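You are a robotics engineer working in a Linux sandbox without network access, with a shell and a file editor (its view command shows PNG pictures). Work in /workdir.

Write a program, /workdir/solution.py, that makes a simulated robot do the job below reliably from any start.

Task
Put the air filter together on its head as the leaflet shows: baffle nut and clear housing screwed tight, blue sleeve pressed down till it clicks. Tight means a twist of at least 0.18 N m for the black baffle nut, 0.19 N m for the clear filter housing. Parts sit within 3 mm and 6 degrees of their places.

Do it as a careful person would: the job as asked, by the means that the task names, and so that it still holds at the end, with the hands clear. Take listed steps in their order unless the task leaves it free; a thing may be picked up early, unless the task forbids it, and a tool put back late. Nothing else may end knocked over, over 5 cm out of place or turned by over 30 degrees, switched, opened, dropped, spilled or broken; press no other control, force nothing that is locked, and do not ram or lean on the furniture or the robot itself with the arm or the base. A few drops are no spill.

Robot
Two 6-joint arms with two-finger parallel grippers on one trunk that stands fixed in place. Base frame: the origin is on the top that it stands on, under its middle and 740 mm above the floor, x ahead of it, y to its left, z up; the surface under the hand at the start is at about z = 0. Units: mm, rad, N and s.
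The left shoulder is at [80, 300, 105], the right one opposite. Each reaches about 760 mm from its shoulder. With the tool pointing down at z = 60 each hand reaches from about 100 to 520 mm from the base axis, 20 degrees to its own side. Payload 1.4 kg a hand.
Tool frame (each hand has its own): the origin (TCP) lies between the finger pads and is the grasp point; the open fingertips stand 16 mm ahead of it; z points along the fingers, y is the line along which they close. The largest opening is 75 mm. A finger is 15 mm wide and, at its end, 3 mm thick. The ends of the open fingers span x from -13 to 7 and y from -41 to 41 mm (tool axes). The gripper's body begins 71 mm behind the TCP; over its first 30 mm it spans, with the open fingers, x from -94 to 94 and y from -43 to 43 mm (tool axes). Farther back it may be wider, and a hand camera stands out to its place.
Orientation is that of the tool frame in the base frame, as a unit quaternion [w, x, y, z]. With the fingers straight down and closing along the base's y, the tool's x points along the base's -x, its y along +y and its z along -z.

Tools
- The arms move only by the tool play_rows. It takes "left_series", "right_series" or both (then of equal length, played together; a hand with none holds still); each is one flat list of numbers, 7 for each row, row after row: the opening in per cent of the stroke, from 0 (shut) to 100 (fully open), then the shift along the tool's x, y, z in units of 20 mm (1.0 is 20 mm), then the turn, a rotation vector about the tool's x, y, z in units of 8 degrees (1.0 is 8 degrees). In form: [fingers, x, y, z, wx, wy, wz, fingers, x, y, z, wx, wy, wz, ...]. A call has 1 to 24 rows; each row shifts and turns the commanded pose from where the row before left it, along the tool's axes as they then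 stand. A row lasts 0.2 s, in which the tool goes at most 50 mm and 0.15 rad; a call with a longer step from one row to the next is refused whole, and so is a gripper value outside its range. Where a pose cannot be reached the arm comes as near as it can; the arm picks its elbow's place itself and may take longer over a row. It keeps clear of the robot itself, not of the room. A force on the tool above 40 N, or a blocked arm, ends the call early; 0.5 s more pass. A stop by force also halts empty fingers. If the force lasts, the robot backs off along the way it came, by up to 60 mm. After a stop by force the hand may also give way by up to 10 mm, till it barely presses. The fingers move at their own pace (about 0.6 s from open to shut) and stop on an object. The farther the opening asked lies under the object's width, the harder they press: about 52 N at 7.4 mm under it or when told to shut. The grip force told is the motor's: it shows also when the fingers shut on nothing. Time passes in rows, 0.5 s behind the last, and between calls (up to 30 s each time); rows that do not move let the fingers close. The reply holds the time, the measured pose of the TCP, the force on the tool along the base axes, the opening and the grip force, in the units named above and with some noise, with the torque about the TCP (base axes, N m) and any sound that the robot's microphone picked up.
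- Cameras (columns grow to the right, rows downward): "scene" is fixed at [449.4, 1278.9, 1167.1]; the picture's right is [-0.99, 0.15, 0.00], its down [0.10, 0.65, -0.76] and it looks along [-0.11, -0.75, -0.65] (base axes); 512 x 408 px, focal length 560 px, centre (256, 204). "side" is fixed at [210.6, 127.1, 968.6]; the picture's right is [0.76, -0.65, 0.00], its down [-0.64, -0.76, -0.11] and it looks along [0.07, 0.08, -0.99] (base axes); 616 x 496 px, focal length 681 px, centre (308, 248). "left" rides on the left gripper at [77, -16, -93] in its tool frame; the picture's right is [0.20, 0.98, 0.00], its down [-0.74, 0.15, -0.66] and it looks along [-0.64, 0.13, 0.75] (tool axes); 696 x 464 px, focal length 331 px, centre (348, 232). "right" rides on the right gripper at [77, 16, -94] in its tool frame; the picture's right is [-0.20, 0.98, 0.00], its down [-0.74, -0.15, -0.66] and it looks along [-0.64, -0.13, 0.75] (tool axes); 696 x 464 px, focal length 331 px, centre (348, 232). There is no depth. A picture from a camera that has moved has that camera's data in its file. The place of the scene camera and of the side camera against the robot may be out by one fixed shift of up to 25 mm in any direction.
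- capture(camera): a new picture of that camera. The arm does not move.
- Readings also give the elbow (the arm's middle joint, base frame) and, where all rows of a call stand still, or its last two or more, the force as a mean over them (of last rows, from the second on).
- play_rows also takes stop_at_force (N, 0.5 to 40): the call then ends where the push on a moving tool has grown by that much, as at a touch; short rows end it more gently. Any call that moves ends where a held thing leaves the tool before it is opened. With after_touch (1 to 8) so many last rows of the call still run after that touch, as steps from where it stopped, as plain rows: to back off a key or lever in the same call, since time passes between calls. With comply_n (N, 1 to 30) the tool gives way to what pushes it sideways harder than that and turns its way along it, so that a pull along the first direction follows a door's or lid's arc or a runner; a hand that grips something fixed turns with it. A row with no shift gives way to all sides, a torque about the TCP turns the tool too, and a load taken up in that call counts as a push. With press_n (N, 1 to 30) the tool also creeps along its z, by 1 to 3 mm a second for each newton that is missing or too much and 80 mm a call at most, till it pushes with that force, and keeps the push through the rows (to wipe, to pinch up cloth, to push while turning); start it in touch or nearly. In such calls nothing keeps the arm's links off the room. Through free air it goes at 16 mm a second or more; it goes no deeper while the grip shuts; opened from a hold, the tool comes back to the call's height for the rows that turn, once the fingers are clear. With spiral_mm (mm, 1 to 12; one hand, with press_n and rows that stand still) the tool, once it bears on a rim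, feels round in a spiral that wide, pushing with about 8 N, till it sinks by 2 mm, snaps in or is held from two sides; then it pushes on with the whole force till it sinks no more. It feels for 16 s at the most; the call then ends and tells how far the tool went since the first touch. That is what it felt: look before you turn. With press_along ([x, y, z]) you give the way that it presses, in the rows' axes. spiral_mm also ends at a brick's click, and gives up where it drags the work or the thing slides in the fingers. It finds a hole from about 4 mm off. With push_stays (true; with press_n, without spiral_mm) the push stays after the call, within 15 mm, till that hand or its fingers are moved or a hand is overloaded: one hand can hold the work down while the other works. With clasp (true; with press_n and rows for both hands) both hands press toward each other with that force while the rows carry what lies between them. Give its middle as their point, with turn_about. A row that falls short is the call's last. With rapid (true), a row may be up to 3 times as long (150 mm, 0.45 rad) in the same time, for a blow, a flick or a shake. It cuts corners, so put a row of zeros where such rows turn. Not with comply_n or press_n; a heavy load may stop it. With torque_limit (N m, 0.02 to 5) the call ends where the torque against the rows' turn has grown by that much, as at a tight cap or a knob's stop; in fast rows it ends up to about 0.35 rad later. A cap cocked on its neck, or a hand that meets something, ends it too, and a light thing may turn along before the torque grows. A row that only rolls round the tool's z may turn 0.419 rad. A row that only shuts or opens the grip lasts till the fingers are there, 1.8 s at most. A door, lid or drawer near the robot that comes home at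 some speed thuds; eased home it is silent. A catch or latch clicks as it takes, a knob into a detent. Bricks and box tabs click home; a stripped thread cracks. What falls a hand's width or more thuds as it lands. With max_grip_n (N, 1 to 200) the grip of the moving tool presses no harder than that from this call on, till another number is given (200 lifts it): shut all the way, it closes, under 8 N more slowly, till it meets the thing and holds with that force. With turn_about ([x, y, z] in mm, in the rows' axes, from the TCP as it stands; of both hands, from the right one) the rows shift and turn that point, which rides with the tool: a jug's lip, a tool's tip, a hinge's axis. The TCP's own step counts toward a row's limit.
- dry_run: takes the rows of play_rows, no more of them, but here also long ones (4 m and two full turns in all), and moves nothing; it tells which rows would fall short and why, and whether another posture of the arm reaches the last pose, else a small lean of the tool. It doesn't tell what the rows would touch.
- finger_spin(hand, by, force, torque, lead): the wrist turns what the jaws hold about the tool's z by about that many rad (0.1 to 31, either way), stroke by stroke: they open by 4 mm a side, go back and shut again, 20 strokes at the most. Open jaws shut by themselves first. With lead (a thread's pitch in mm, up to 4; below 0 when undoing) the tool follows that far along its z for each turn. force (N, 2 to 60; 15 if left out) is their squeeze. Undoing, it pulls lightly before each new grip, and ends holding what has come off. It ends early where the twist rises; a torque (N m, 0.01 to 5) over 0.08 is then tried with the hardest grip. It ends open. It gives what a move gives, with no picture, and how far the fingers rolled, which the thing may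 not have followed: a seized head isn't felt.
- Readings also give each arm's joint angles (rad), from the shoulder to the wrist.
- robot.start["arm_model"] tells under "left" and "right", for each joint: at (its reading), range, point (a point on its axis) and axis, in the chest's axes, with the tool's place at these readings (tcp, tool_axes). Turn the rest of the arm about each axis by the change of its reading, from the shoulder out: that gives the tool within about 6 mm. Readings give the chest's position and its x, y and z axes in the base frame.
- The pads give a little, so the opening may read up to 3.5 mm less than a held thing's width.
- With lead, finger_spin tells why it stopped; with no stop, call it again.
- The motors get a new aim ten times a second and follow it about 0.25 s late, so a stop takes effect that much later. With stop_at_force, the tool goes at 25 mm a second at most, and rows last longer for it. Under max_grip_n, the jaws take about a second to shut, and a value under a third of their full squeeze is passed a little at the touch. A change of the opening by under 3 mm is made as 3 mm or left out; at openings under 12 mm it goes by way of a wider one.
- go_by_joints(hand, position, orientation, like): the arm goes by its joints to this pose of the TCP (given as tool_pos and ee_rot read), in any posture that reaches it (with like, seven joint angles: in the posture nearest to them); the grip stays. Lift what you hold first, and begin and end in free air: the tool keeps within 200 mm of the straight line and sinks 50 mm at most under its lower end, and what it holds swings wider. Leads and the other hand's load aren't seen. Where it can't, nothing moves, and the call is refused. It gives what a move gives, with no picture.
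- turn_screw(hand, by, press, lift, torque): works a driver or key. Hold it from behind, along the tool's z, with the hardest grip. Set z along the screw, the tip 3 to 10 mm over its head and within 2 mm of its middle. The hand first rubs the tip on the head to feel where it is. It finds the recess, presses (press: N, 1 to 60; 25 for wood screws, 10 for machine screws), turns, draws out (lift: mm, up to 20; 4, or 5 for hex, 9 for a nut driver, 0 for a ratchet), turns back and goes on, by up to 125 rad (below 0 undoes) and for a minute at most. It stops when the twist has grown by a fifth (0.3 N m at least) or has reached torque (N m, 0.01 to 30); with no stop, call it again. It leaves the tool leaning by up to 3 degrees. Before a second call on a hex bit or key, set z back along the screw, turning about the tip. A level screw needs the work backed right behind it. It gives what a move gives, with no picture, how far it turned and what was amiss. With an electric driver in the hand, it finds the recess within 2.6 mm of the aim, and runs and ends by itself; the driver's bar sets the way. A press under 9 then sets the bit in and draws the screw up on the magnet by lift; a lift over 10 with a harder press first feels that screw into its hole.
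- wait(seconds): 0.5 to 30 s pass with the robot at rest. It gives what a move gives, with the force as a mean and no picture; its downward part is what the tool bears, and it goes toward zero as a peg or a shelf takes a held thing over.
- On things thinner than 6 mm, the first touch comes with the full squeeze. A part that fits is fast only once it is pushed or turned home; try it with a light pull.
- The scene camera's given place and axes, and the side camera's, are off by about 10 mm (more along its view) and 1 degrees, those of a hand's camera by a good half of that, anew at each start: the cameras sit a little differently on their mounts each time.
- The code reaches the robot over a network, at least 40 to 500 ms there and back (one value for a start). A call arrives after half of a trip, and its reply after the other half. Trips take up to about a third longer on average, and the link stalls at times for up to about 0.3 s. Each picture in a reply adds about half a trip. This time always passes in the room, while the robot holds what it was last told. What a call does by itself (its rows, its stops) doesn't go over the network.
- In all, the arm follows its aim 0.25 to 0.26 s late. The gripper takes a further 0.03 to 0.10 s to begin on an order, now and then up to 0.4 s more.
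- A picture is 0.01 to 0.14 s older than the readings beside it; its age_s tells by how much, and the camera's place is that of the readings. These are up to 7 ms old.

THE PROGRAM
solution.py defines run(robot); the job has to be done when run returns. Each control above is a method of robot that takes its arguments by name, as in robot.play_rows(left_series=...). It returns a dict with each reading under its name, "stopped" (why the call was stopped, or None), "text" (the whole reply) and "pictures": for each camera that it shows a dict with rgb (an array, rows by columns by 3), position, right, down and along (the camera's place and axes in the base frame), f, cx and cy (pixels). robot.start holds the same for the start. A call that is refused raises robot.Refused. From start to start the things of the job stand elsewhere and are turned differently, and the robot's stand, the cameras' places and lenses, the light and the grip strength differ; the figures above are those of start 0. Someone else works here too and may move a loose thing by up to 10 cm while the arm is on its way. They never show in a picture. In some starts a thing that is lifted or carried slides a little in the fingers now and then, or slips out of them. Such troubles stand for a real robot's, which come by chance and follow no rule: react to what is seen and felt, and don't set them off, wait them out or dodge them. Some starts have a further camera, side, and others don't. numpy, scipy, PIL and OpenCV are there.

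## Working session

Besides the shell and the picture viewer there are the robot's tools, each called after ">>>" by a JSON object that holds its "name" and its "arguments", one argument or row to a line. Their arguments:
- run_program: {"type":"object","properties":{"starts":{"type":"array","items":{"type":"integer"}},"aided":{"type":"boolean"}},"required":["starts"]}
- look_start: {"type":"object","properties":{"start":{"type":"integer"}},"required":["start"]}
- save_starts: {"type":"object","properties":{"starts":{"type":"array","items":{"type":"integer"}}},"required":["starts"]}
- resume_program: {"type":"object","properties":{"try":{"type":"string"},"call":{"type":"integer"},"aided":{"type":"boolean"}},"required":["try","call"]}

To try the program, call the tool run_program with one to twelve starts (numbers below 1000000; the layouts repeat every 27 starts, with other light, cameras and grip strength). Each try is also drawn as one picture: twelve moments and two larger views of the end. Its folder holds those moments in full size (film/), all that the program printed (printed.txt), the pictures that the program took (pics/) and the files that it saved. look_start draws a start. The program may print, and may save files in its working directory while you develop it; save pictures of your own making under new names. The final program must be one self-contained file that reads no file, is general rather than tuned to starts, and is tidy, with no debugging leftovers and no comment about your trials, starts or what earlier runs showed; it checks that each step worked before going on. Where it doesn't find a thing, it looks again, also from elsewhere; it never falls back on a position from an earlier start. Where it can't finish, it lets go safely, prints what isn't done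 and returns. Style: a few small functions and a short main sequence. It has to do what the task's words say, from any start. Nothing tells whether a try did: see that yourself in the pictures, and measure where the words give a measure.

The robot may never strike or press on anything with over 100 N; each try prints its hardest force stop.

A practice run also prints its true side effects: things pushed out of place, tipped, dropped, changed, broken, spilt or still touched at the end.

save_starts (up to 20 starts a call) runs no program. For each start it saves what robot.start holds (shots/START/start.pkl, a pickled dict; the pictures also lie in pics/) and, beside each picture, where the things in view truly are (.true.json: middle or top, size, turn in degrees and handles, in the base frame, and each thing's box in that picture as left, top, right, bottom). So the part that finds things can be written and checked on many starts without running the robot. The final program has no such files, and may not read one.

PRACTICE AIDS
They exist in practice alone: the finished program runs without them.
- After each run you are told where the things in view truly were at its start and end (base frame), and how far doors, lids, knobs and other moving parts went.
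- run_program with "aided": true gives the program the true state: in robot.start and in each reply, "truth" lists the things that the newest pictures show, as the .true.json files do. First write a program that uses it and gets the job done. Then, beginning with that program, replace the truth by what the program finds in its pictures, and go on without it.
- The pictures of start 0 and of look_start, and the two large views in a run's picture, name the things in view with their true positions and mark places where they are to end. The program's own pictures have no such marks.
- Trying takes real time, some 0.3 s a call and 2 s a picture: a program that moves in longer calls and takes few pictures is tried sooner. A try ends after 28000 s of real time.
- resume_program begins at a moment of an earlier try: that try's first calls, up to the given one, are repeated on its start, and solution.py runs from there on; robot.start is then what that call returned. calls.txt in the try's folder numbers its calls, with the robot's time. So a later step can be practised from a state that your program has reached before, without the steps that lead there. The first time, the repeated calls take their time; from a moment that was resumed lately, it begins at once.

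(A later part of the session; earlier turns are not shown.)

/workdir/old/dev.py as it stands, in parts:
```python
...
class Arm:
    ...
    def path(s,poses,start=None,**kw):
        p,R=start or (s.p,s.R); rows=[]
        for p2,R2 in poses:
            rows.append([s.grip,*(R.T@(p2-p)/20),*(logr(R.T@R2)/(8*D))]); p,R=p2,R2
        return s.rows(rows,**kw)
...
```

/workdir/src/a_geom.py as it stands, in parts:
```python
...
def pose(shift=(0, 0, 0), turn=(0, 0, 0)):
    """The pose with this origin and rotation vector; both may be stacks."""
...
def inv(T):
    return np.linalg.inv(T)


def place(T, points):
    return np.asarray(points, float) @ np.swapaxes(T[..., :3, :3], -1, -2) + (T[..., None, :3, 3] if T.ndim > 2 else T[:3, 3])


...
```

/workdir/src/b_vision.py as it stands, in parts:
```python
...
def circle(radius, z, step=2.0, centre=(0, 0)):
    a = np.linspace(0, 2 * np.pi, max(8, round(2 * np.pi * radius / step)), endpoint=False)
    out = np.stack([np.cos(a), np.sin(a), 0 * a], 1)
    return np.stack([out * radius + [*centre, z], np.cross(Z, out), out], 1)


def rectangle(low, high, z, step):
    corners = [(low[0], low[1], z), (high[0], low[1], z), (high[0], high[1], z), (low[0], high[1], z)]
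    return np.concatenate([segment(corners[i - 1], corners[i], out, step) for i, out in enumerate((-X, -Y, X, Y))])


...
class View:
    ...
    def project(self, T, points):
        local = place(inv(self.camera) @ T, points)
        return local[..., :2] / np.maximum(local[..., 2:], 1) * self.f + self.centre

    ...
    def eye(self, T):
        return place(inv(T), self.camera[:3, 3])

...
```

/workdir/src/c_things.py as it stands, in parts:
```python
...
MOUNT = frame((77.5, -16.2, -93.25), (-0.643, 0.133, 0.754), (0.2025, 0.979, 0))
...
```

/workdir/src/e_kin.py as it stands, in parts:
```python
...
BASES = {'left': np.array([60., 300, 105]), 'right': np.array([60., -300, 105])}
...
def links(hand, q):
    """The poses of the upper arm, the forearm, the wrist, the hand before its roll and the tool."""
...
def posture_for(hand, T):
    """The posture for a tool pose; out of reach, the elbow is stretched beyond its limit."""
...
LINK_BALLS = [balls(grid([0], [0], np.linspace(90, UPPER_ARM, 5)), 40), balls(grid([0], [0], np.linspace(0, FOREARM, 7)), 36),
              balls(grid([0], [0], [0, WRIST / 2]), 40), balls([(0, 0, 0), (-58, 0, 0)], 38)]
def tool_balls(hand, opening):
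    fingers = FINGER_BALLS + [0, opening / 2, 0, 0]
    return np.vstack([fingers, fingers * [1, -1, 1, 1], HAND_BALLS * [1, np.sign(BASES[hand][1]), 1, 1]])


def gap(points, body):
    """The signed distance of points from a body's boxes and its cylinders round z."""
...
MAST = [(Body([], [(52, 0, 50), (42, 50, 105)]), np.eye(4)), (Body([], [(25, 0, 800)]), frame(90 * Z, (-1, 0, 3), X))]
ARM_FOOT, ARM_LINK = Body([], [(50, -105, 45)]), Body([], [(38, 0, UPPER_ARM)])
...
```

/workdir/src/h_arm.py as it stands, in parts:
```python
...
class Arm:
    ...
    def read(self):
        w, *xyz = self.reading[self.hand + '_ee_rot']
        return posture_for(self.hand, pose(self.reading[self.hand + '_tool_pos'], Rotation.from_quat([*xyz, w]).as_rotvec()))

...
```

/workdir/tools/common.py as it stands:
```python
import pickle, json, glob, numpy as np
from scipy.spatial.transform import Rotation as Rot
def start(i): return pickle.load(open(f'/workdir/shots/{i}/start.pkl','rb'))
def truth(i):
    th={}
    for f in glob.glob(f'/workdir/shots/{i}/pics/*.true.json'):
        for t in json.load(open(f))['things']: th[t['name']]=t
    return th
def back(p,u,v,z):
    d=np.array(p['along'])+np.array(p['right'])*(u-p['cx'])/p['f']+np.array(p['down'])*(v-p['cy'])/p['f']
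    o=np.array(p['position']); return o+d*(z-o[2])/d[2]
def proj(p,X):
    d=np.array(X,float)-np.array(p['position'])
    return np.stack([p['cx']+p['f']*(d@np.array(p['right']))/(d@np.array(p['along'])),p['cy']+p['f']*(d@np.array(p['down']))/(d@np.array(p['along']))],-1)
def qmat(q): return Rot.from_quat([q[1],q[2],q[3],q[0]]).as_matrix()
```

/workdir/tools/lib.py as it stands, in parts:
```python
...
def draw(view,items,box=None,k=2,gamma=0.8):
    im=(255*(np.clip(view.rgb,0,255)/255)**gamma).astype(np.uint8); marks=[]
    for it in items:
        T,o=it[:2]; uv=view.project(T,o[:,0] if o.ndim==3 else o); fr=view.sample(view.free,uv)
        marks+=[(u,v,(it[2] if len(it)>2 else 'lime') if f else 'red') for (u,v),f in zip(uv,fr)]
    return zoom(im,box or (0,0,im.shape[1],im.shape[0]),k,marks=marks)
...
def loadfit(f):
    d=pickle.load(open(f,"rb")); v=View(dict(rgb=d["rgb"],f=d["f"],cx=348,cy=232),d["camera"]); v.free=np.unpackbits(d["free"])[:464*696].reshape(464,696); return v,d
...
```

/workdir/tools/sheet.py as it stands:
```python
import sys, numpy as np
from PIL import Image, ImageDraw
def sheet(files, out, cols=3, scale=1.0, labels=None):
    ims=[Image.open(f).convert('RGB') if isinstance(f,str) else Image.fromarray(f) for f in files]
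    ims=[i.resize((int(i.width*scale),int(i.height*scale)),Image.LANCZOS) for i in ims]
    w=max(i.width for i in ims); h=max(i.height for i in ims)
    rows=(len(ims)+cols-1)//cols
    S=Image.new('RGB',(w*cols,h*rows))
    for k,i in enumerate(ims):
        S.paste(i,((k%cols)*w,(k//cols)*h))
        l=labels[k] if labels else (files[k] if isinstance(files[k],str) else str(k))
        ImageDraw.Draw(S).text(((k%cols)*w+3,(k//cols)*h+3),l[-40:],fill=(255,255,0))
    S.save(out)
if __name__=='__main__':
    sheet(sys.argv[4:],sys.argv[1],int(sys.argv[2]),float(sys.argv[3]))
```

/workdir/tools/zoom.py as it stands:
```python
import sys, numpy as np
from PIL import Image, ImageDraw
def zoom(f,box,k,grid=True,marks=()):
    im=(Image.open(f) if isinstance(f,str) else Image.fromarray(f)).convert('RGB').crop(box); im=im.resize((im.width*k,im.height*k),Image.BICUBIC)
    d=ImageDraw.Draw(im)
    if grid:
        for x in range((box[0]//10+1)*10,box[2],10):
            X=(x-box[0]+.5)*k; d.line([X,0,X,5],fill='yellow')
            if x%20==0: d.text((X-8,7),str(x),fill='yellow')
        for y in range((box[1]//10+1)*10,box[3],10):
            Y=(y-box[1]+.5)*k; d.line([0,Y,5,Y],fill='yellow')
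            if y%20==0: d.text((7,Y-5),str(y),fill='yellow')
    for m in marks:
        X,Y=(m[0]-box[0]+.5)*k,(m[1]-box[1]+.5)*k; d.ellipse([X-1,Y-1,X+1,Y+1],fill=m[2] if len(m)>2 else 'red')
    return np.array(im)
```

View /workdir/runs/030_start289/film.png

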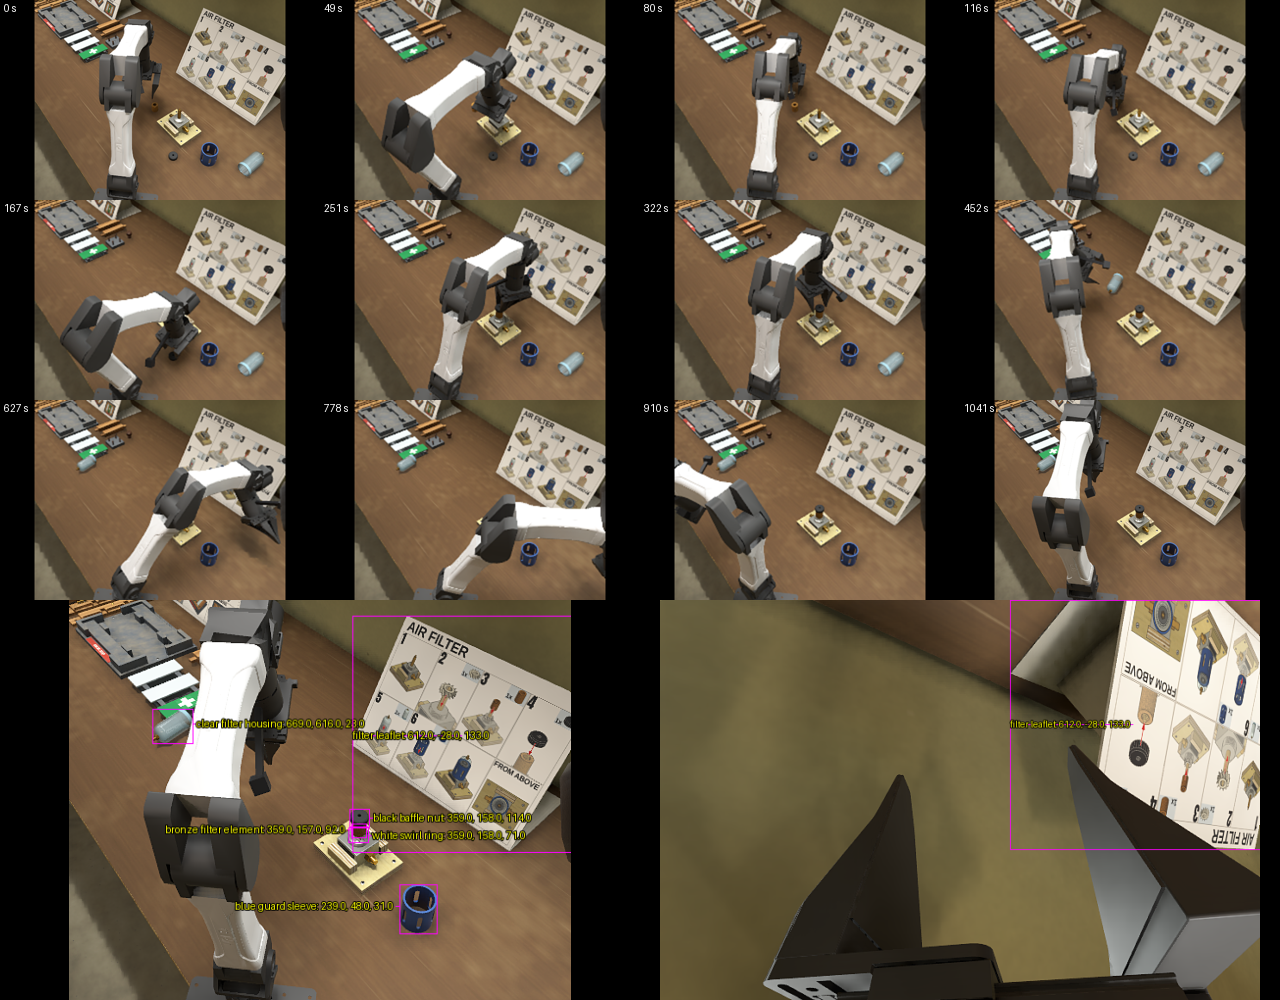

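```bash
cd /workdir; grep -l "out of reach" runs/0[123]?_*/log.txt | tr '\n' ' '; echo; grep -h "out of reach" runs/0[23]?_*/log.txt | sed -E "s/.*as far as the arm can'//" | sed -E 's/[0-9.]+//g' | sort | uniq -c | sort -rn | head; grep -B8 -m1 "out of reach" runs/030_start289/log.txt | cut -c1-330;  grep -B3 -m3 "out of reach" runs/030_start287/log.txt | cut -c1-330; grep -h -o "'hardest press.*" runs/0[23]?_*/log.txt | cut -c1-200 | head
```

```text
runs/011_start9/log.txt runs/019_start3/log.txt runs/021_start217/log.txt runs/022_start251/log.txt runs/028_start279/log.txt runs/028_start280/log.txt runs/029_start273/log.txt runs/030_start287/log.txt runs/030_start289/log.txt 
     76 : "row  (row : the arm would meet the robot's body; short by  mm and  rad)"}
      9 : 'row  (row : joint  at its end ( is at the shoulder); short by  mm and  rad)'}
      5 : "row  (row : the arm would meet the robot's body; short by  mm and  rad)", 'hardest press of base, trunk or arm so far': ' N', 'stops so far': }
      2 : "row  (row : the arm would meet the robot's body; short by  mm and  rad)", 'the left forearm leant on something, up to  N': '', 'hardest press of base, trunk or arm so far': ' N', 'stops so far': }
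      2 : "row  (row : the arm would meet the robot's body; short by  mm and  rad)", 'the left forearm leant on something, up to  N': '', 'hardest press of base, trunk or arm so far': ' N', 'stops so far': , 'stopped in row  (left hand)': "the arm was blocked (forearm on the robot's body); the commanded pose is now the measured one"}
      1 : 'row  (row : joint  at its end ( is at the shoulder); short by  mm and  rad)', 'stops so far': ', the hardest at  N', 'stopped in row  (left hand)': 'the force on the tool passed its limit at  N (the readings are from after the stop); the commanded pose is now the measured one'}
      1 : "row  (row : the arm can't take that pose from this posture; short by  mm and  rad)"}
travel right [ 0.   -0.05  1.29  1.48  1.57  0.  ] 2 short 0
#344 t=566 r play_r5  [ 337.4 -300.1  267.9]  F -2.1 0.9 -4.1 M -0.02 -0.06 -0.02 op 74.9 0.1  
PLAN filter housing -inf tilt 0 
DRAG [[  -0.14   -0.31   -0.94]
 [  16.23 -249.18   21.04]] [36.61 82.22  0.  ]
#345 t=567 l play_r1 max_grip_n=20 [338.9 299.2 260.3]  F 0.1 0.3 -1.2 M -0.05 -0.03 0.03 op 0.3 0.0  
travel left [ 1.7   0.78  1.04  0.98  1.47 -1.85] 4 short 0
#346 t=572 l play_r24  [ 202.8 -162.2  172.6]  F 0.1 0.9 0.6 M 0.03 0.02 0.04 op 0.3 0.1  
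#347 t=574 l play_r8  [  20.7 -232.4   80.6]  F 0.4 4.9 -0.2 M 0.09 -0.03 0.03 op 0.3 0.1  {'left hand out of reach, approached as far as the arm can': "row 8 (row 8: the arm would meet the robot's body; short by 24.0 mm and 0.035 rad)"}
  measure guard sleeve share 0.88 [-6.22  0.04 -0.3   0.08  0.28  0.91] chi 12
   at guard sleeve [  84.57 -164.94   27.3 ]
#395 t=813 l play_r4  [  49.6 -142.4   63. ]  F -1.3 -0.1 2.3 M 0.04 -0.04 0.03 op 72.2 0.1  
#396 t=814 l play_r1  [  50.2 -142.6   61.7]  F -0.8 2.1 0.9 M 0.02 -0.04 0.05 op 72.2 0.0  {'left hand out of reach, approached as far as the arm can': "row 1 (row 1: the arm would meet the robot's body; short by 7.0 mm and 0.017 rad)"}
#397 t=815 l play_r1  [  50.3 -142.5   61.7]  F 0.4 1.6 0.8 M 0.0 -0.02 0.04 op 72.2 0.1  {'left hand out of reach, approached as far as the arm can': "row 1 (row 1: the arm would meet the robot's body; short by 6.0 mm and 0.017 rad)"}
  measure guard sleeve share 0.90 [-3.53  2.01 -1.14 -0.07  0.05  0.53] chi 6
#399 t=817 l play_r2  [  50.7 -140.9   58.3]  F 0.3 1.2 0.1 M 0.01 -0.02 0.02 op 72.2 0.0  {'left hand out of reach, approached as far as the arm can': "row 1 (row 1: the arm would meet the robot's body; short by 12.0 mm and 0.0 rad)"}
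'hardest press of base, trunk or arm so far': '35 N', 'stops so far': 1, 'stopped in row 2 (left hand)': "the arm was blocked (forearm on the robot's body); the commanded pose is now the measured one"
'hardest press of base, trunk or arm so far': '35 N', 'stops so far': 1}
'hardest press of base, trunk or arm so far': '35 N', 'stops so far': 1}
'hardest press of base, trunk or arm so far': '35 N', 'stops so far': 1}
'hardest press of base, trunk or arm so far': '39 N', 'stops so far': 2, 'stopped in row 4 (left hand)': "the arm was blocked (forearm on the robot's body); the commanded pose is now the measured one"
'hardest press of base, trunk or arm so far': '39 N', 'stops so far': 2}
'hardest press of base, trunk or arm so far': '39 N', 'stops so far': 2}
'hardest press of base, trunk or arm so far': '39 N', 'stops so far': 2}
'hardest press of base, trunk or arm so far': '39 N', 'stops so far': 2}
'hardest press of base, trunk or arm so far': '39 N', 'stops so far': 2}
```

```bash
cd /workdir; for f in runs/019_start3 runs/021_start217 runs/022_start251 runs/028_start279 runs/028_start280 runs/029_start273; do echo $f; grep -B1 "out of reach" $f/log.txt | sed -E "s/ +/ /g; s/F .*arm can'//" | cut -c1-200 | head -6; done; grep -B1 "would meet" runs/030_start28[79]/log.txt | grep "travel\|play_r[0-9][0-9]" | sed -E "s/ +/ /g; s/F .*arm can'//" | cut -c1-200 | head -40; head -c 1500 runs/030_start289/calls.txt | head -3; ls runs/030_start289
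```

```text
runs/019_start3
travel left [0.32 0.19 1.36 1.59 1.57 1.94] 2 short 0
#119 t=213 l play_r24 [332.8 150.1 186.9] : 'row 23 (row 23: joint 4 at its end (1 is at the shoulder); short by 3.0 mm and 0.052 rad)'}
#120 t=214 l play_r4 [344.2 151.3 184.1] : 'row 3 (row 3: joint 4 at its end (1 is at the shoulder); short by 4.0 mm and 0.052 rad)'}
#121 t=216 l play_r8 [350.2 153.8 182.3] : 'row 4 (row 4: joint 4 at its end (1 is at the shoulder); short by 4.0 mm and 0.052 rad)'}
#122 t=218 l play_r5 [352.3 154.1 182.1] : 'row 2 (row 2: joint 4 at its end (1 is at the shoulder); short by 4.0 mm and 0.052 rad)'}
#123 t=219 l play_r4 [354.1 155.2 181.4] : 'row 2 (row 2: joint 4 at its end (1 is at the shoulder); short by 4.0 mm and 0.052 rad)'}
runs/021_start217
 TRUTH middle [ 1. 0. 111.] tilt 0 believed [ 1. -0.6 110.1] tilt 3.8 lower face [ 4.2 -1.3 60.2]
#334 t=643 l play_r9 press_n=3 [297.9 122. 114.8] rel [-2.4 -4. 60.1] : 'row 3 (row 3: joint 3 at its end (1 is at the shoulder); short by 0.0 mm and 0.07 rad)', 'stops so far': '4, the hardest at 63 
runs/022_start251
way out [28.41 26.2 27.55] [9.98 9.91 9.48]
#111 t=195 l play_r4 [276.6 106.2 202. ] : 'row 4 (row 4: joint 4 at its end (1 is at the shoulder); short by 10.0 mm and 0.0 rad)'}
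runs/028_start279
travel left [ 0. -0.05 1.29 1.48 1.57 0. ] 4 short 0
#320 t=591 l play_r6 [340.3 295.6 267.1] : 'row 6 (row 6: joint 4 at its end (1 is at the shoulder); short by 6.0 mm and 0.017 rad)'}
runs/028_start280
#401 t=797 l play_r5 [261.3 153.1 111.9] F -4.6 2.9 -3.7 M -0.54 -0.62 -0.03 op 72.8 0.0 
#402 t=798 l play_r2 [261.5 152.8 111.6] : 'row 1 (row 1: joint 4 at its end (1 is at the shoulder); short by 4.0 mm and 0.052 rad)'}
#403 t=799 l play_r2 [260. 153.7 109.7] : 'row 1 (row 1: joint 4 at its end (1 is at the shoulder); short by 3.0 mm and 0.035 rad)'}
#404 t=800 l play_r2 [259.9 153.1 108.9] : 'row 1 (row 1: joint 4 at its end (1 is at the shoulder); short by 4.0 mm and 0.035 rad)'}
 measure filter head share 0.80 [-3.6 1.33 0.23 0.15 0.64 -0.12] chi 6
#406 t=801 l play_r2 [260.9 154.7 108.2] : 'row 1 (row 1: joint 4 at its end (1 is at the shoulder); short by 5.0 mm and 0.035 rad)'}
runs/029_start273
way out [18.57 16.71 15.73] [3.56 0.72 0.23]
#430 t=654 l play_r5 [337.4 239.1 163.8] : 'row 5 (row 5: joint 4 at its end (1 is at the shoulder); short by 5.0 mm and 0.0 rad)'}
runs/030_start289/log.txt-#346 t=572 l play_r24 [ 202.8 -162.2 172.6] F 0.1 0.9 0.6 M 0.03 0.02 0.04 op 0.3 0.1 
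runs/030_start289/log.txt-#366 t=607 l play_r24 [ 149.4 -150.6 112.3] F -0.4 3.1 0.1 M 0.02 0.0 0.02 op 0.3 0.1 
runs/030_start289/log.txt-#420 t=691 l play_r24 [ 165.9 -156.6 140.7] F -1.7 6.1 -2.9 M 0.04 -0.05 0.02 op 0.3 0.0 
runs/030_start289/log.txt-travel left [ 1.22 0.2 1.96 1.36 2.54 -1.58] 4 short 0
runs/030_start289/log.txt:#475 t=781 l play_r15 [ 9.5 -247.3 62.1] : "row 1 (row 1: the arm would meet the robot's body; short by 32.0 mm and 0.105 rad)"}
runs/030_start289/log.txt-travel left [1.24 0.49 1.15 1.2 1.17 0.79] 4 short 0
runs/030_start289/log.txt:#477 t=783 l play_r24 [ 11.1 -245.9 60.7] : "row 1 (row 1: the arm would meet the robot's body; short by 16.0 mm and 0.105 rad)"}
runs/030_start289/log.txt-travel left [ 1.08 0.28 1.62 1.42 2.37 -0.7 ] 4 short 0
runs/030_start289/log.txt:#479 t=785 l play_r15 [ 7. -252.4 37.2] : "row 1 (row 1: the arm would meet the robot's body; short by 30.0 mm and 0.087 rad)", 'the left forearm leant on something, up to 13
runs/030_start289/log.txt-travel left [ 1.5 0.41 1.19 1.19 1.57 -1.73] 4 short 0
runs/030_start289/log.txt-travel left [1.2 0.57 0.95 1.31 1.33 1.16] 4 short 0
runs/030_start289/log.txt:#483 t=788 l play_r24 [ 8.3 -251.3 36.7] : "row 1 (row 1: the arm would meet the robot's body; short by 18.0 mm and 0.105 rad)", 'hardest press of base, trunk or arm so far':
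runs/030_start289/log.txt-travel left [ 1.07 0.24 1.65 1.37 2.36 -0.65] 4 short 0
runs/030_start289/log.txt:#485 t=791 l play_r16 [ 10.9 -242.5 48.6] : "row 1 (row 1: the arm would meet the robot's body; short by 29.0 mm and 0.017 rad)", 'the left forearm leant on something, up to 
runs/030_start289/log.txt-travel left [1.37 0.55 0.97 1.32 1.36 0.86] 4 short 0
runs/030_start289/log.txt:#487 t=792 l play_r22 [ 10.9 -242.5 48.6] : "row 1 (row 1: the arm would meet the robot's body; short by 13.0 mm and 0.105 rad)", 'hardest press of base, trunk or arm so far'
runs/030_start289/log.txt-travel left [1.39 0.78 1.08 0.85 1.49 1.41] 2 short 0
runs/030_start289/log.txt:#531 t=859 l play_r21 [ 115.2 -240.8 67. ] : "row 21 (row 21: the arm would meet the robot's body; short by 20.0 mm and 0.017 rad)", 'hardest press of base, trunk or arm so f
runs/030_start289/log.txt-travel left [1.39 0.78 1.09 0.84 1.5 1.41] 2 short 0
runs/030_start289/log.txt:#601 t=978 l play_r21 [ 115.5 -239.9 66.6] : "row 21 (row 21: the arm would meet the robot's body; short by 20.0 mm and 0.017 rad)", 'hardest press of base, trunk or arm so f
1 1.6 s play_rows
2 2.4 s play_rows
3 2.4 s capture
calls.txt
ck_done_element.pkl
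ck_done_nut.pkl
ck_done_ring.pkl
ck_over_element.pkl
ck_over_nut.pkl
ck_over_ring.pkl
ck_stroke_nut.pkl
ck_survey.pkl
film
film.png
fits
log.txt
pics
printed.txt
solution.py
```

```bash
cd /workdir; cat > /tmp/t9.py <<'EOF'
exec(open('/workdir/tools/lib.py').read())
import re,os
rows=[]
for d in sorted(glob.glob('/workdir/runs/02[238]_start*')+glob.glob('/workdir/runs/030_*')):
    bad={}
    for l in open(d+'/log.txt'):
        m=re.match(r'#(\d+) ',l)
        if m: bad[int(m[1])]='would meet' in l
    seen=set()
    for f in sorted(glob.glob(d+'/fits/*.pkl')):
        n=int(os.path.basename(f)[:3])
        if n in seen or n<27: continue
        seen.add(n); dd=pickle.load(open(f,'rb')); q=posture_for('left',dd['camera']@inv(MOUNT))
        fr=links('left',q); sets=LINK_BALLS+[tool_balls('left',50)]
        c=[[ (gap(place(inv(B)@T,s[:,:3]),body)-s[:,3]).min() for T,s in zip(fr,sets)] for body,B in MAST+[(ARM_FOOT,pose(BASES['right']))]]
        rows.append((np.min(c),d[14:],n,bad.get(n-1),q,np.array(c).round(),fr[-1][:3,3].round()))
rows.sort(key=lambda r:r[0])
for r in rows[:45]: print('%.0f'%r[0],r[1],r[2],r[3],r[4][0].round(2),r[6],*r[5])
print([ (round(r[0]),r[1],r[2]) for r in rows if r[3]])
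EOF
python3 /tmp/t9.py
```

```text
-2 030_start289 486 True 1.77 [  10. -239.   44.] [121. 134. 149. 139. 124.] [ 49.  -2.  99. 124. 132.] [322. 132.  98.  65.  -0.]
-2 030_start289 488 True 1.77 [  10. -239.   44.] [121. 134. 149. 139. 124.] [ 49.  -2.  99. 124. 132.] [322. 132.  98.  65.  -0.]
0 030_start289 482 True 1.76 [   7. -249.   33.] [124. 127. 136. 129. 129.] [ 53.   0.  95. 121. 129.] [325. 122.  90.  54.   3.]
0 030_start289 480 True 1.76 [   7. -249.   33.] [124. 127. 136. 129. 129.] [ 53.   0.  95. 121. 129.] [326. 122.  90.  54.   3.]
2 028_start275 62 False 1.45 [ 45. -61.  39.] [182. 155. 119.  91.   2.] [157.  96. 102.  93.  18.] [413. 178. 156.  95. 130.]
4 030_start289 532 True 1.37 [ 116. -246.   66.] [147. 164. 196. 189. 165.] [122. 115. 190. 198. 177.] [337. 150. 115.  83.   4.]
4 030_start289 602 True 1.37 [ 116. -246.   66.] [147. 164. 196. 189. 165.] [122. 115. 190. 198. 177.] [337. 150. 115.  83.   4.]
5 028_start275 59 False 1.44 [ 49. -61.  59.] [184. 172. 137. 109.   5.] [161. 104. 111. 102.  17.] [418. 191. 167. 105. 131.]
6 030_start289 476 True 1.74 [  10. -244.   58.] [132. 146. 150. 137. 122.] [ 65.  12.  95. 116. 124.] [335. 141. 105.  67.   6.]
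7 030_start289 474 False 1.74 [   9. -244.   58.] [132. 146. 150. 137. 122.] [ 65.  11.  94. 116. 123.] [335. 141. 105.  68.   7.]
7 028_start276 196 False 1.77 [ 68. -83. 108.] [149. 171. 158. 126.  28.] [81.  7. 67. 63. 30.] [360. 184. 155. 100.  76.]
8 028_start276 210 False 1.77 [ 69. -85. 112.] [148. 172. 162. 130.  32.] [80.  8. 68. 64. 31.] [359. 187. 158. 102.  75.]
8 030_start289 422 True 1.72 [  19. -228.   74.] [148. 162. 154. 137. 110.] [ 84.  20.  85. 103. 110.] [355. 160. 123.  82.   8.]
10 030_start289 348 True 1.68 [  21. -229.   76.] [150. 165. 156. 138.  99.] [ 90.  32.  93. 107. 105.] [357. 159. 121.  77.  10.]
13 030_start289 584 False 1.71 [  10. -241.   57.] [141. 148. 143. 129. 105.] [ 77.  19.  91. 110. 117.] [346. 141. 104.  62.  13.]
13 030_start289 368 True 1.7 [  32. -212.   76.] [163. 165. 142. 123.  92.] [110.  30.  70.  87.  93.] [383. 171. 134.  88.  13.]
14 023_start264 61 False 1.39 [92. 38. 54.] [217. 169. 131. 100.  14.] [226. 110.  94.  85.  33.] [487. 282. 260. 197. 214.]
14 030_start287 394 False 1.78 [  30. -121.  108.] [187. 198. 161. 130.  47.] [153.  14.  23.  28.  36.] [438. 239. 204. 154.  93.]
14 030_start283 276 False 1.63 [149. -53.  35.] [172. 106.  67.  37.  14.] [129.  36.  44.  37.  39.] [398. 152. 136.  77. 113.]
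15 023_start264 63 False 1.39 [93. 37. 36.] [215. 153. 115.  86.  15.] [224. 105.  90.  80.  33.] [485. 274. 254. 192. 214.]
15 023_start265 67 False 1.46 [78. 95. 31.] [232. 150. 112.  78.  15.] [242. 101.  85.  63.  33.] [505. 321. 302. 237. 256.]
16 030_start283 272 False 1.65 [141. -55.  53.] [174. 122.  83.  51.  16.] [130.  33.  44.  37.  34.] [402. 160. 141.  79. 111.]
17 030_start287 573 False 1.75 [  45. -154.  101.] [151. 176. 171. 140.  66.] [86. 17. 73. 71. 76.] [362. 193. 161. 105.  60.]
17 030_start283 269 False 1.71 [113. -56. 104.] [176. 173. 133.  98.  17.] [130.  27.  42.  34.  28.] [409. 194. 169. 107. 113.]
17 030_start283 281 False 1.72 [114. -57. 108.] [177. 173. 133.  99.  17.] [131.  25.  39.  32.  28.] [411. 196. 172. 110. 114.]
17 028_start276 200 False 1.72 [ 93. -85.  61.] [152. 144. 115.  86.  26.] [90. 17. 69. 65. 39.] [361. 143. 119.  60.  66.]
18 030_start287 445 False 1.77 [  29. -129.  106.] [179. 199. 165. 135.  51.] [134.  18.  38.  42.  47.] [418. 227. 193. 142.  83.]
19 023_start265 64 False 1.45 [78. 96. 50.] [234. 169. 130.  96.  19.] [244. 107.  91.  70.  38.] [507. 329. 308. 243. 256.]
19 028_start275 69 False 1.43 [ 53. -64. 116.] [185. 214. 190. 158.  19.] [164. 118. 132. 122.  23.] [422. 230. 201. 139. 131.]
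19 022_start256 198 False 1.67 [ 106. -112.   52.] [180. 135.  98.  68.  19.] [141.  32.  40.  40.  37.] [418. 179. 152.  88.  94.]
20 028_start275 57 False 1.42 [ 54. -64. 119.] [185. 215. 192. 161.  20.] [164. 119. 134. 124.  24.] [421. 232. 202. 141. 131.]
21 028_start276 203 False 1.69 [102. -85.  44.] [151. 131. 102.  75.  27.] [91. 21. 70. 66. 41.] [359. 131. 108.  49.  65.]
22 022_start256 201 False 1.66 [ 112. -114.   33.] [178. 117.  81.  53.  22.] [136.  32.  41.  41.  39.] [410. 167. 142.  77.  91.]
23 023_start264 58 False 1.42 [ 85.  37. 112.] [220. 223. 183. 150.  23.] [229. 122. 106.  97.  40.] [491. 311. 284. 220. 215.]
24 023_start264 70 False 1.42 [ 85.  41. 110.] [221. 222. 182. 149.  24.] [230. 122. 106.  97.  43.] [492. 313. 287. 222. 219.]
25 030_start287 402 True 1.71 [  52. -139.   59.] [179. 154. 119.  93.  38.] [137.  25.  42.  50.  52.] [416. 189. 156. 100.  57.]
26 030_start287 398 True 1.71 [  52. -140.   63.] [180. 157. 122.  96.  39.] [138.  26.  42.  50.  53.] [417. 191. 158. 102.  56.]
27 030_start287 486 False 1.69 [  81. -162.   64.] [170. 153. 119.  93.  46.] [121.  27.  58.  62.  61.] [397. 171. 139.  80.  54.]
27 030_start287 490 True 1.69 [  81. -162.   64.] [170. 153. 119.  93.  46.] [122.  27.  58.  62.  61.] [397. 171. 139.  81.  54.]
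27 030_start287 453 True 1.7 [  59. -140.   66.] [173. 164. 130. 103.  50.] [125.  27.  56.  60.  63.] [402. 183. 150.  93.  56.]
27 022_start256 208 False 1.71 [  94. -102.  109.] [187. 189. 150. 117.  31.] [157.  33.  36.  34.  27.] [437. 225. 193. 133. 106.]
28 030_start287 449 True 1.7 [  59. -140.   67.] [173. 165. 131. 104.  51.] [126.  28.  56.  60.  63.] [402. 184. 151.  94.  56.]
29 030_start287 478 False 1.48 [  74. -123.  118.] [188. 217. 192. 164.  79.] [169. 104. 116. 114.  29.] [435. 240. 202. 149.  92.]
29 030_start287 530 True 1.68 [  93. -163.   61.] [154. 152. 130. 107.  73.] [96. 29. 83. 86. 89.] [364. 148. 115.  58.  43.]
30 030_start287 526 False 1.68 [  93. -163.   64.] [154. 154. 132. 108.  73.] [96. 30. 83. 86. 90.] [365. 150. 117.  60.  43.]
[(-2, '030_start289', 486), (-2, '030_start289', 488), (0, '030_start289', 482), (0, '030_start289', 480), (4, '030_start289', 532), (4, '030_start289', 602), (6, '030_start289', 476), (8, '030_start289', 422), (10, '030_start289', 348), (13, '030_start289', 368), (25, '030_start287', 402), (26, '030_start287', 398), (27, '030_start287', 490), (27, '030_start287', 453), (28, '030_start287', 449), (29, '030_start287', 530), (31, '030_start287', 547), (41, '030_start287', 419), (42, '030_start287', 415), (43, '030_start287', 469), (43, '030_start287', 432), (44, '030_start287', 436), (49, '030_start287', 510), (52, '030_start287', 564)]
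```

```bash
cd /workdir; grep -A900 "DROPPED filter housing" runs/030_start289/log.txt | grep "TROUBLE\|   at \|confirm\|sight" | awk '/sight/ && $4<0.15 {next} {print}' | sed -E 's/ +/ /g' | cut -c1-100 | head -30; echo; grep -h "sight" runs/030_start*/log.txt | awk '$4>0.15 && $4<0.45' | sed -E 's/ +/ /g' | cut -c1-80 | awk '{k=$2" "$3; a[k]=a[k]" "$4} END{for(k in a) print k, a[k]}'
```

```text
TROUBLE filter housing dropped on purpose
 sight filter housing 0.18 [799.54 133.59 18.24] 0.0
 sight filter housing 0.37 [ 668.81 -112.14 25.37] 0.0
 sight filter housing 0.19 [ 84.06 269.44 15.81] 0.0
 sight filter housing 0.17 [ 84.88 278.8 24.16] 0.0
 sight filter housing 0.15 [ 493.39 -172.87 17.21] 0.0
 sight filter housing 0.36 [ 100.76 -223.19 21.23] 0.0
 sight filter housing 0.25 [ 29.09 -235.97 20.33] 0.0
 sight filter housing 0.26 [ 99.95 -234.3 39.68] 0.0
 sight filter housing 0.24 [ 101.02 -222.51 20.22] 0.0
 at filter housing [ 53.33 -225.22 23.4 ]
 confirm 0.32 [ 129.77 -227.31 25.82]
 sight filter housing 0.27 [ 101.15 -220.75 25.02] 0.0
 sight filter housing 0.22 [ 73.14 -287.29 35.76] 0.0
 sight filter housing 0.28 [ 99.2 -224.03 36.04] 0.0
 sight filter housing 0.34 [ 86.5 -199.93 41.19] 0.0
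 sight filter housing 0.28 [ 101.74 -224.2 30.28] 0.0
 at filter housing [ 49.86 -226.36 23.4 ]
 confirm 0.33 [ 127.94 -224.22 19.56]
 sight filter housing 0.18 [ 82.88 -284.64 23.02] 0.0
 sight filter housing 0.17 [ 42.25 -229.28 10.06] 0.0
 sight filter housing 0.24 [ 85.42 -283.57 29.94] 0.0
 sight filter housing 0.36 [ 98.54 210.23 22.82] 0.0
TROUBLE filter housing it is nowhere to be seen
 sight filter housing 0.28 [ 76.74 -289.36 17.83] 0.0
 sight filter housing 0.20 [ 81.41 -283.62 31.25] 0.0
 sight filter housing 0.16 [ 39.34 -224.35 19.32] 0.0
 sight filter housing 0.35 [ 103.84 -220.6 21.63] 0.0
 sight filter housing 0.27 [ 101.72 -224.02 23.34] 0.0
 sight filter housing 0.30 [ 102.38 -228.11 37.29] 0.0

filter element  0.22 0.39 0.42 0.38 0.29 0.35 0.42 0.40 0.32 0.38 0.38 0.41 0.41 0.40 0.42 0.38 0.39 0.35 0.33 0.35 0.37 0.24 0.39 0.44 0.33
guard sleeve  0.27 0.38 0.27 0.38
filter housing  0.41 0.29 0.24 0.16 0.18 0.37 0.19 0.17 0.36 0.25 0.26 0.24 0.27 0.22 0.28 0.34 0.28 0.18 0.17 0.24 0.36 0.28 0.20 0.16 0.35 0.27 0.30 0.26 0.19 0.20 0.40 0.26 0.28 0.22 0.25 0.20 0.33 0.32 0.22 0.22 0.18 0.27 0.17 0.26 0.29 0.18 0.21 0.31 0.26 0.17 0.21 0.24 0.36 0.24 0.25 0.21 0.27 0.24 0.25 0.18 0.20 0.27 0.30 0.30 0.19
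baffle nut  0.19 0.23 0.19 0.18 0.27 0.21 0.16
```

```bash
cd /workdir; cat > /tmp/v4.py <<'EOF'
exec(open('/workdir/tools/lib.py').read())
fs=[f for f in sorted(glob.glob('runs/030_start289/fits/*sight_housing.pkl'))]
ims=[]
for hand in ('right','left'):
    best=[]
    for f in fs:
        v,d=loadfit(f); c=place(inv(v.camera),BASES[hand]*[1,1,0]); uv=v.project(np.eye(4),(BASES[hand]*[1,1,0])[None])[0]
        if c[2]>100: best.append((np.linalg.norm(uv-[348,150]),f))
    for _,f in sorted(best)[:2]:
        v,d=loadfit(f)
        ims.append(draw(v,[(pose(BASES[hand]*[1,1,0]),rectangle((-50,-100),(40,100),5,10)),(pose(BASES[hand]*[1,1,0]),circle(50,0,10),'red'),(pose(BASES[hand]*[1,1,0]),circle(50,150,10),'red')],None,1))
sheet(ims,'view/s.png',2,1.0,['']*4)
EOF
python3 /tmp/v4.py
```

```text
(no output)
```

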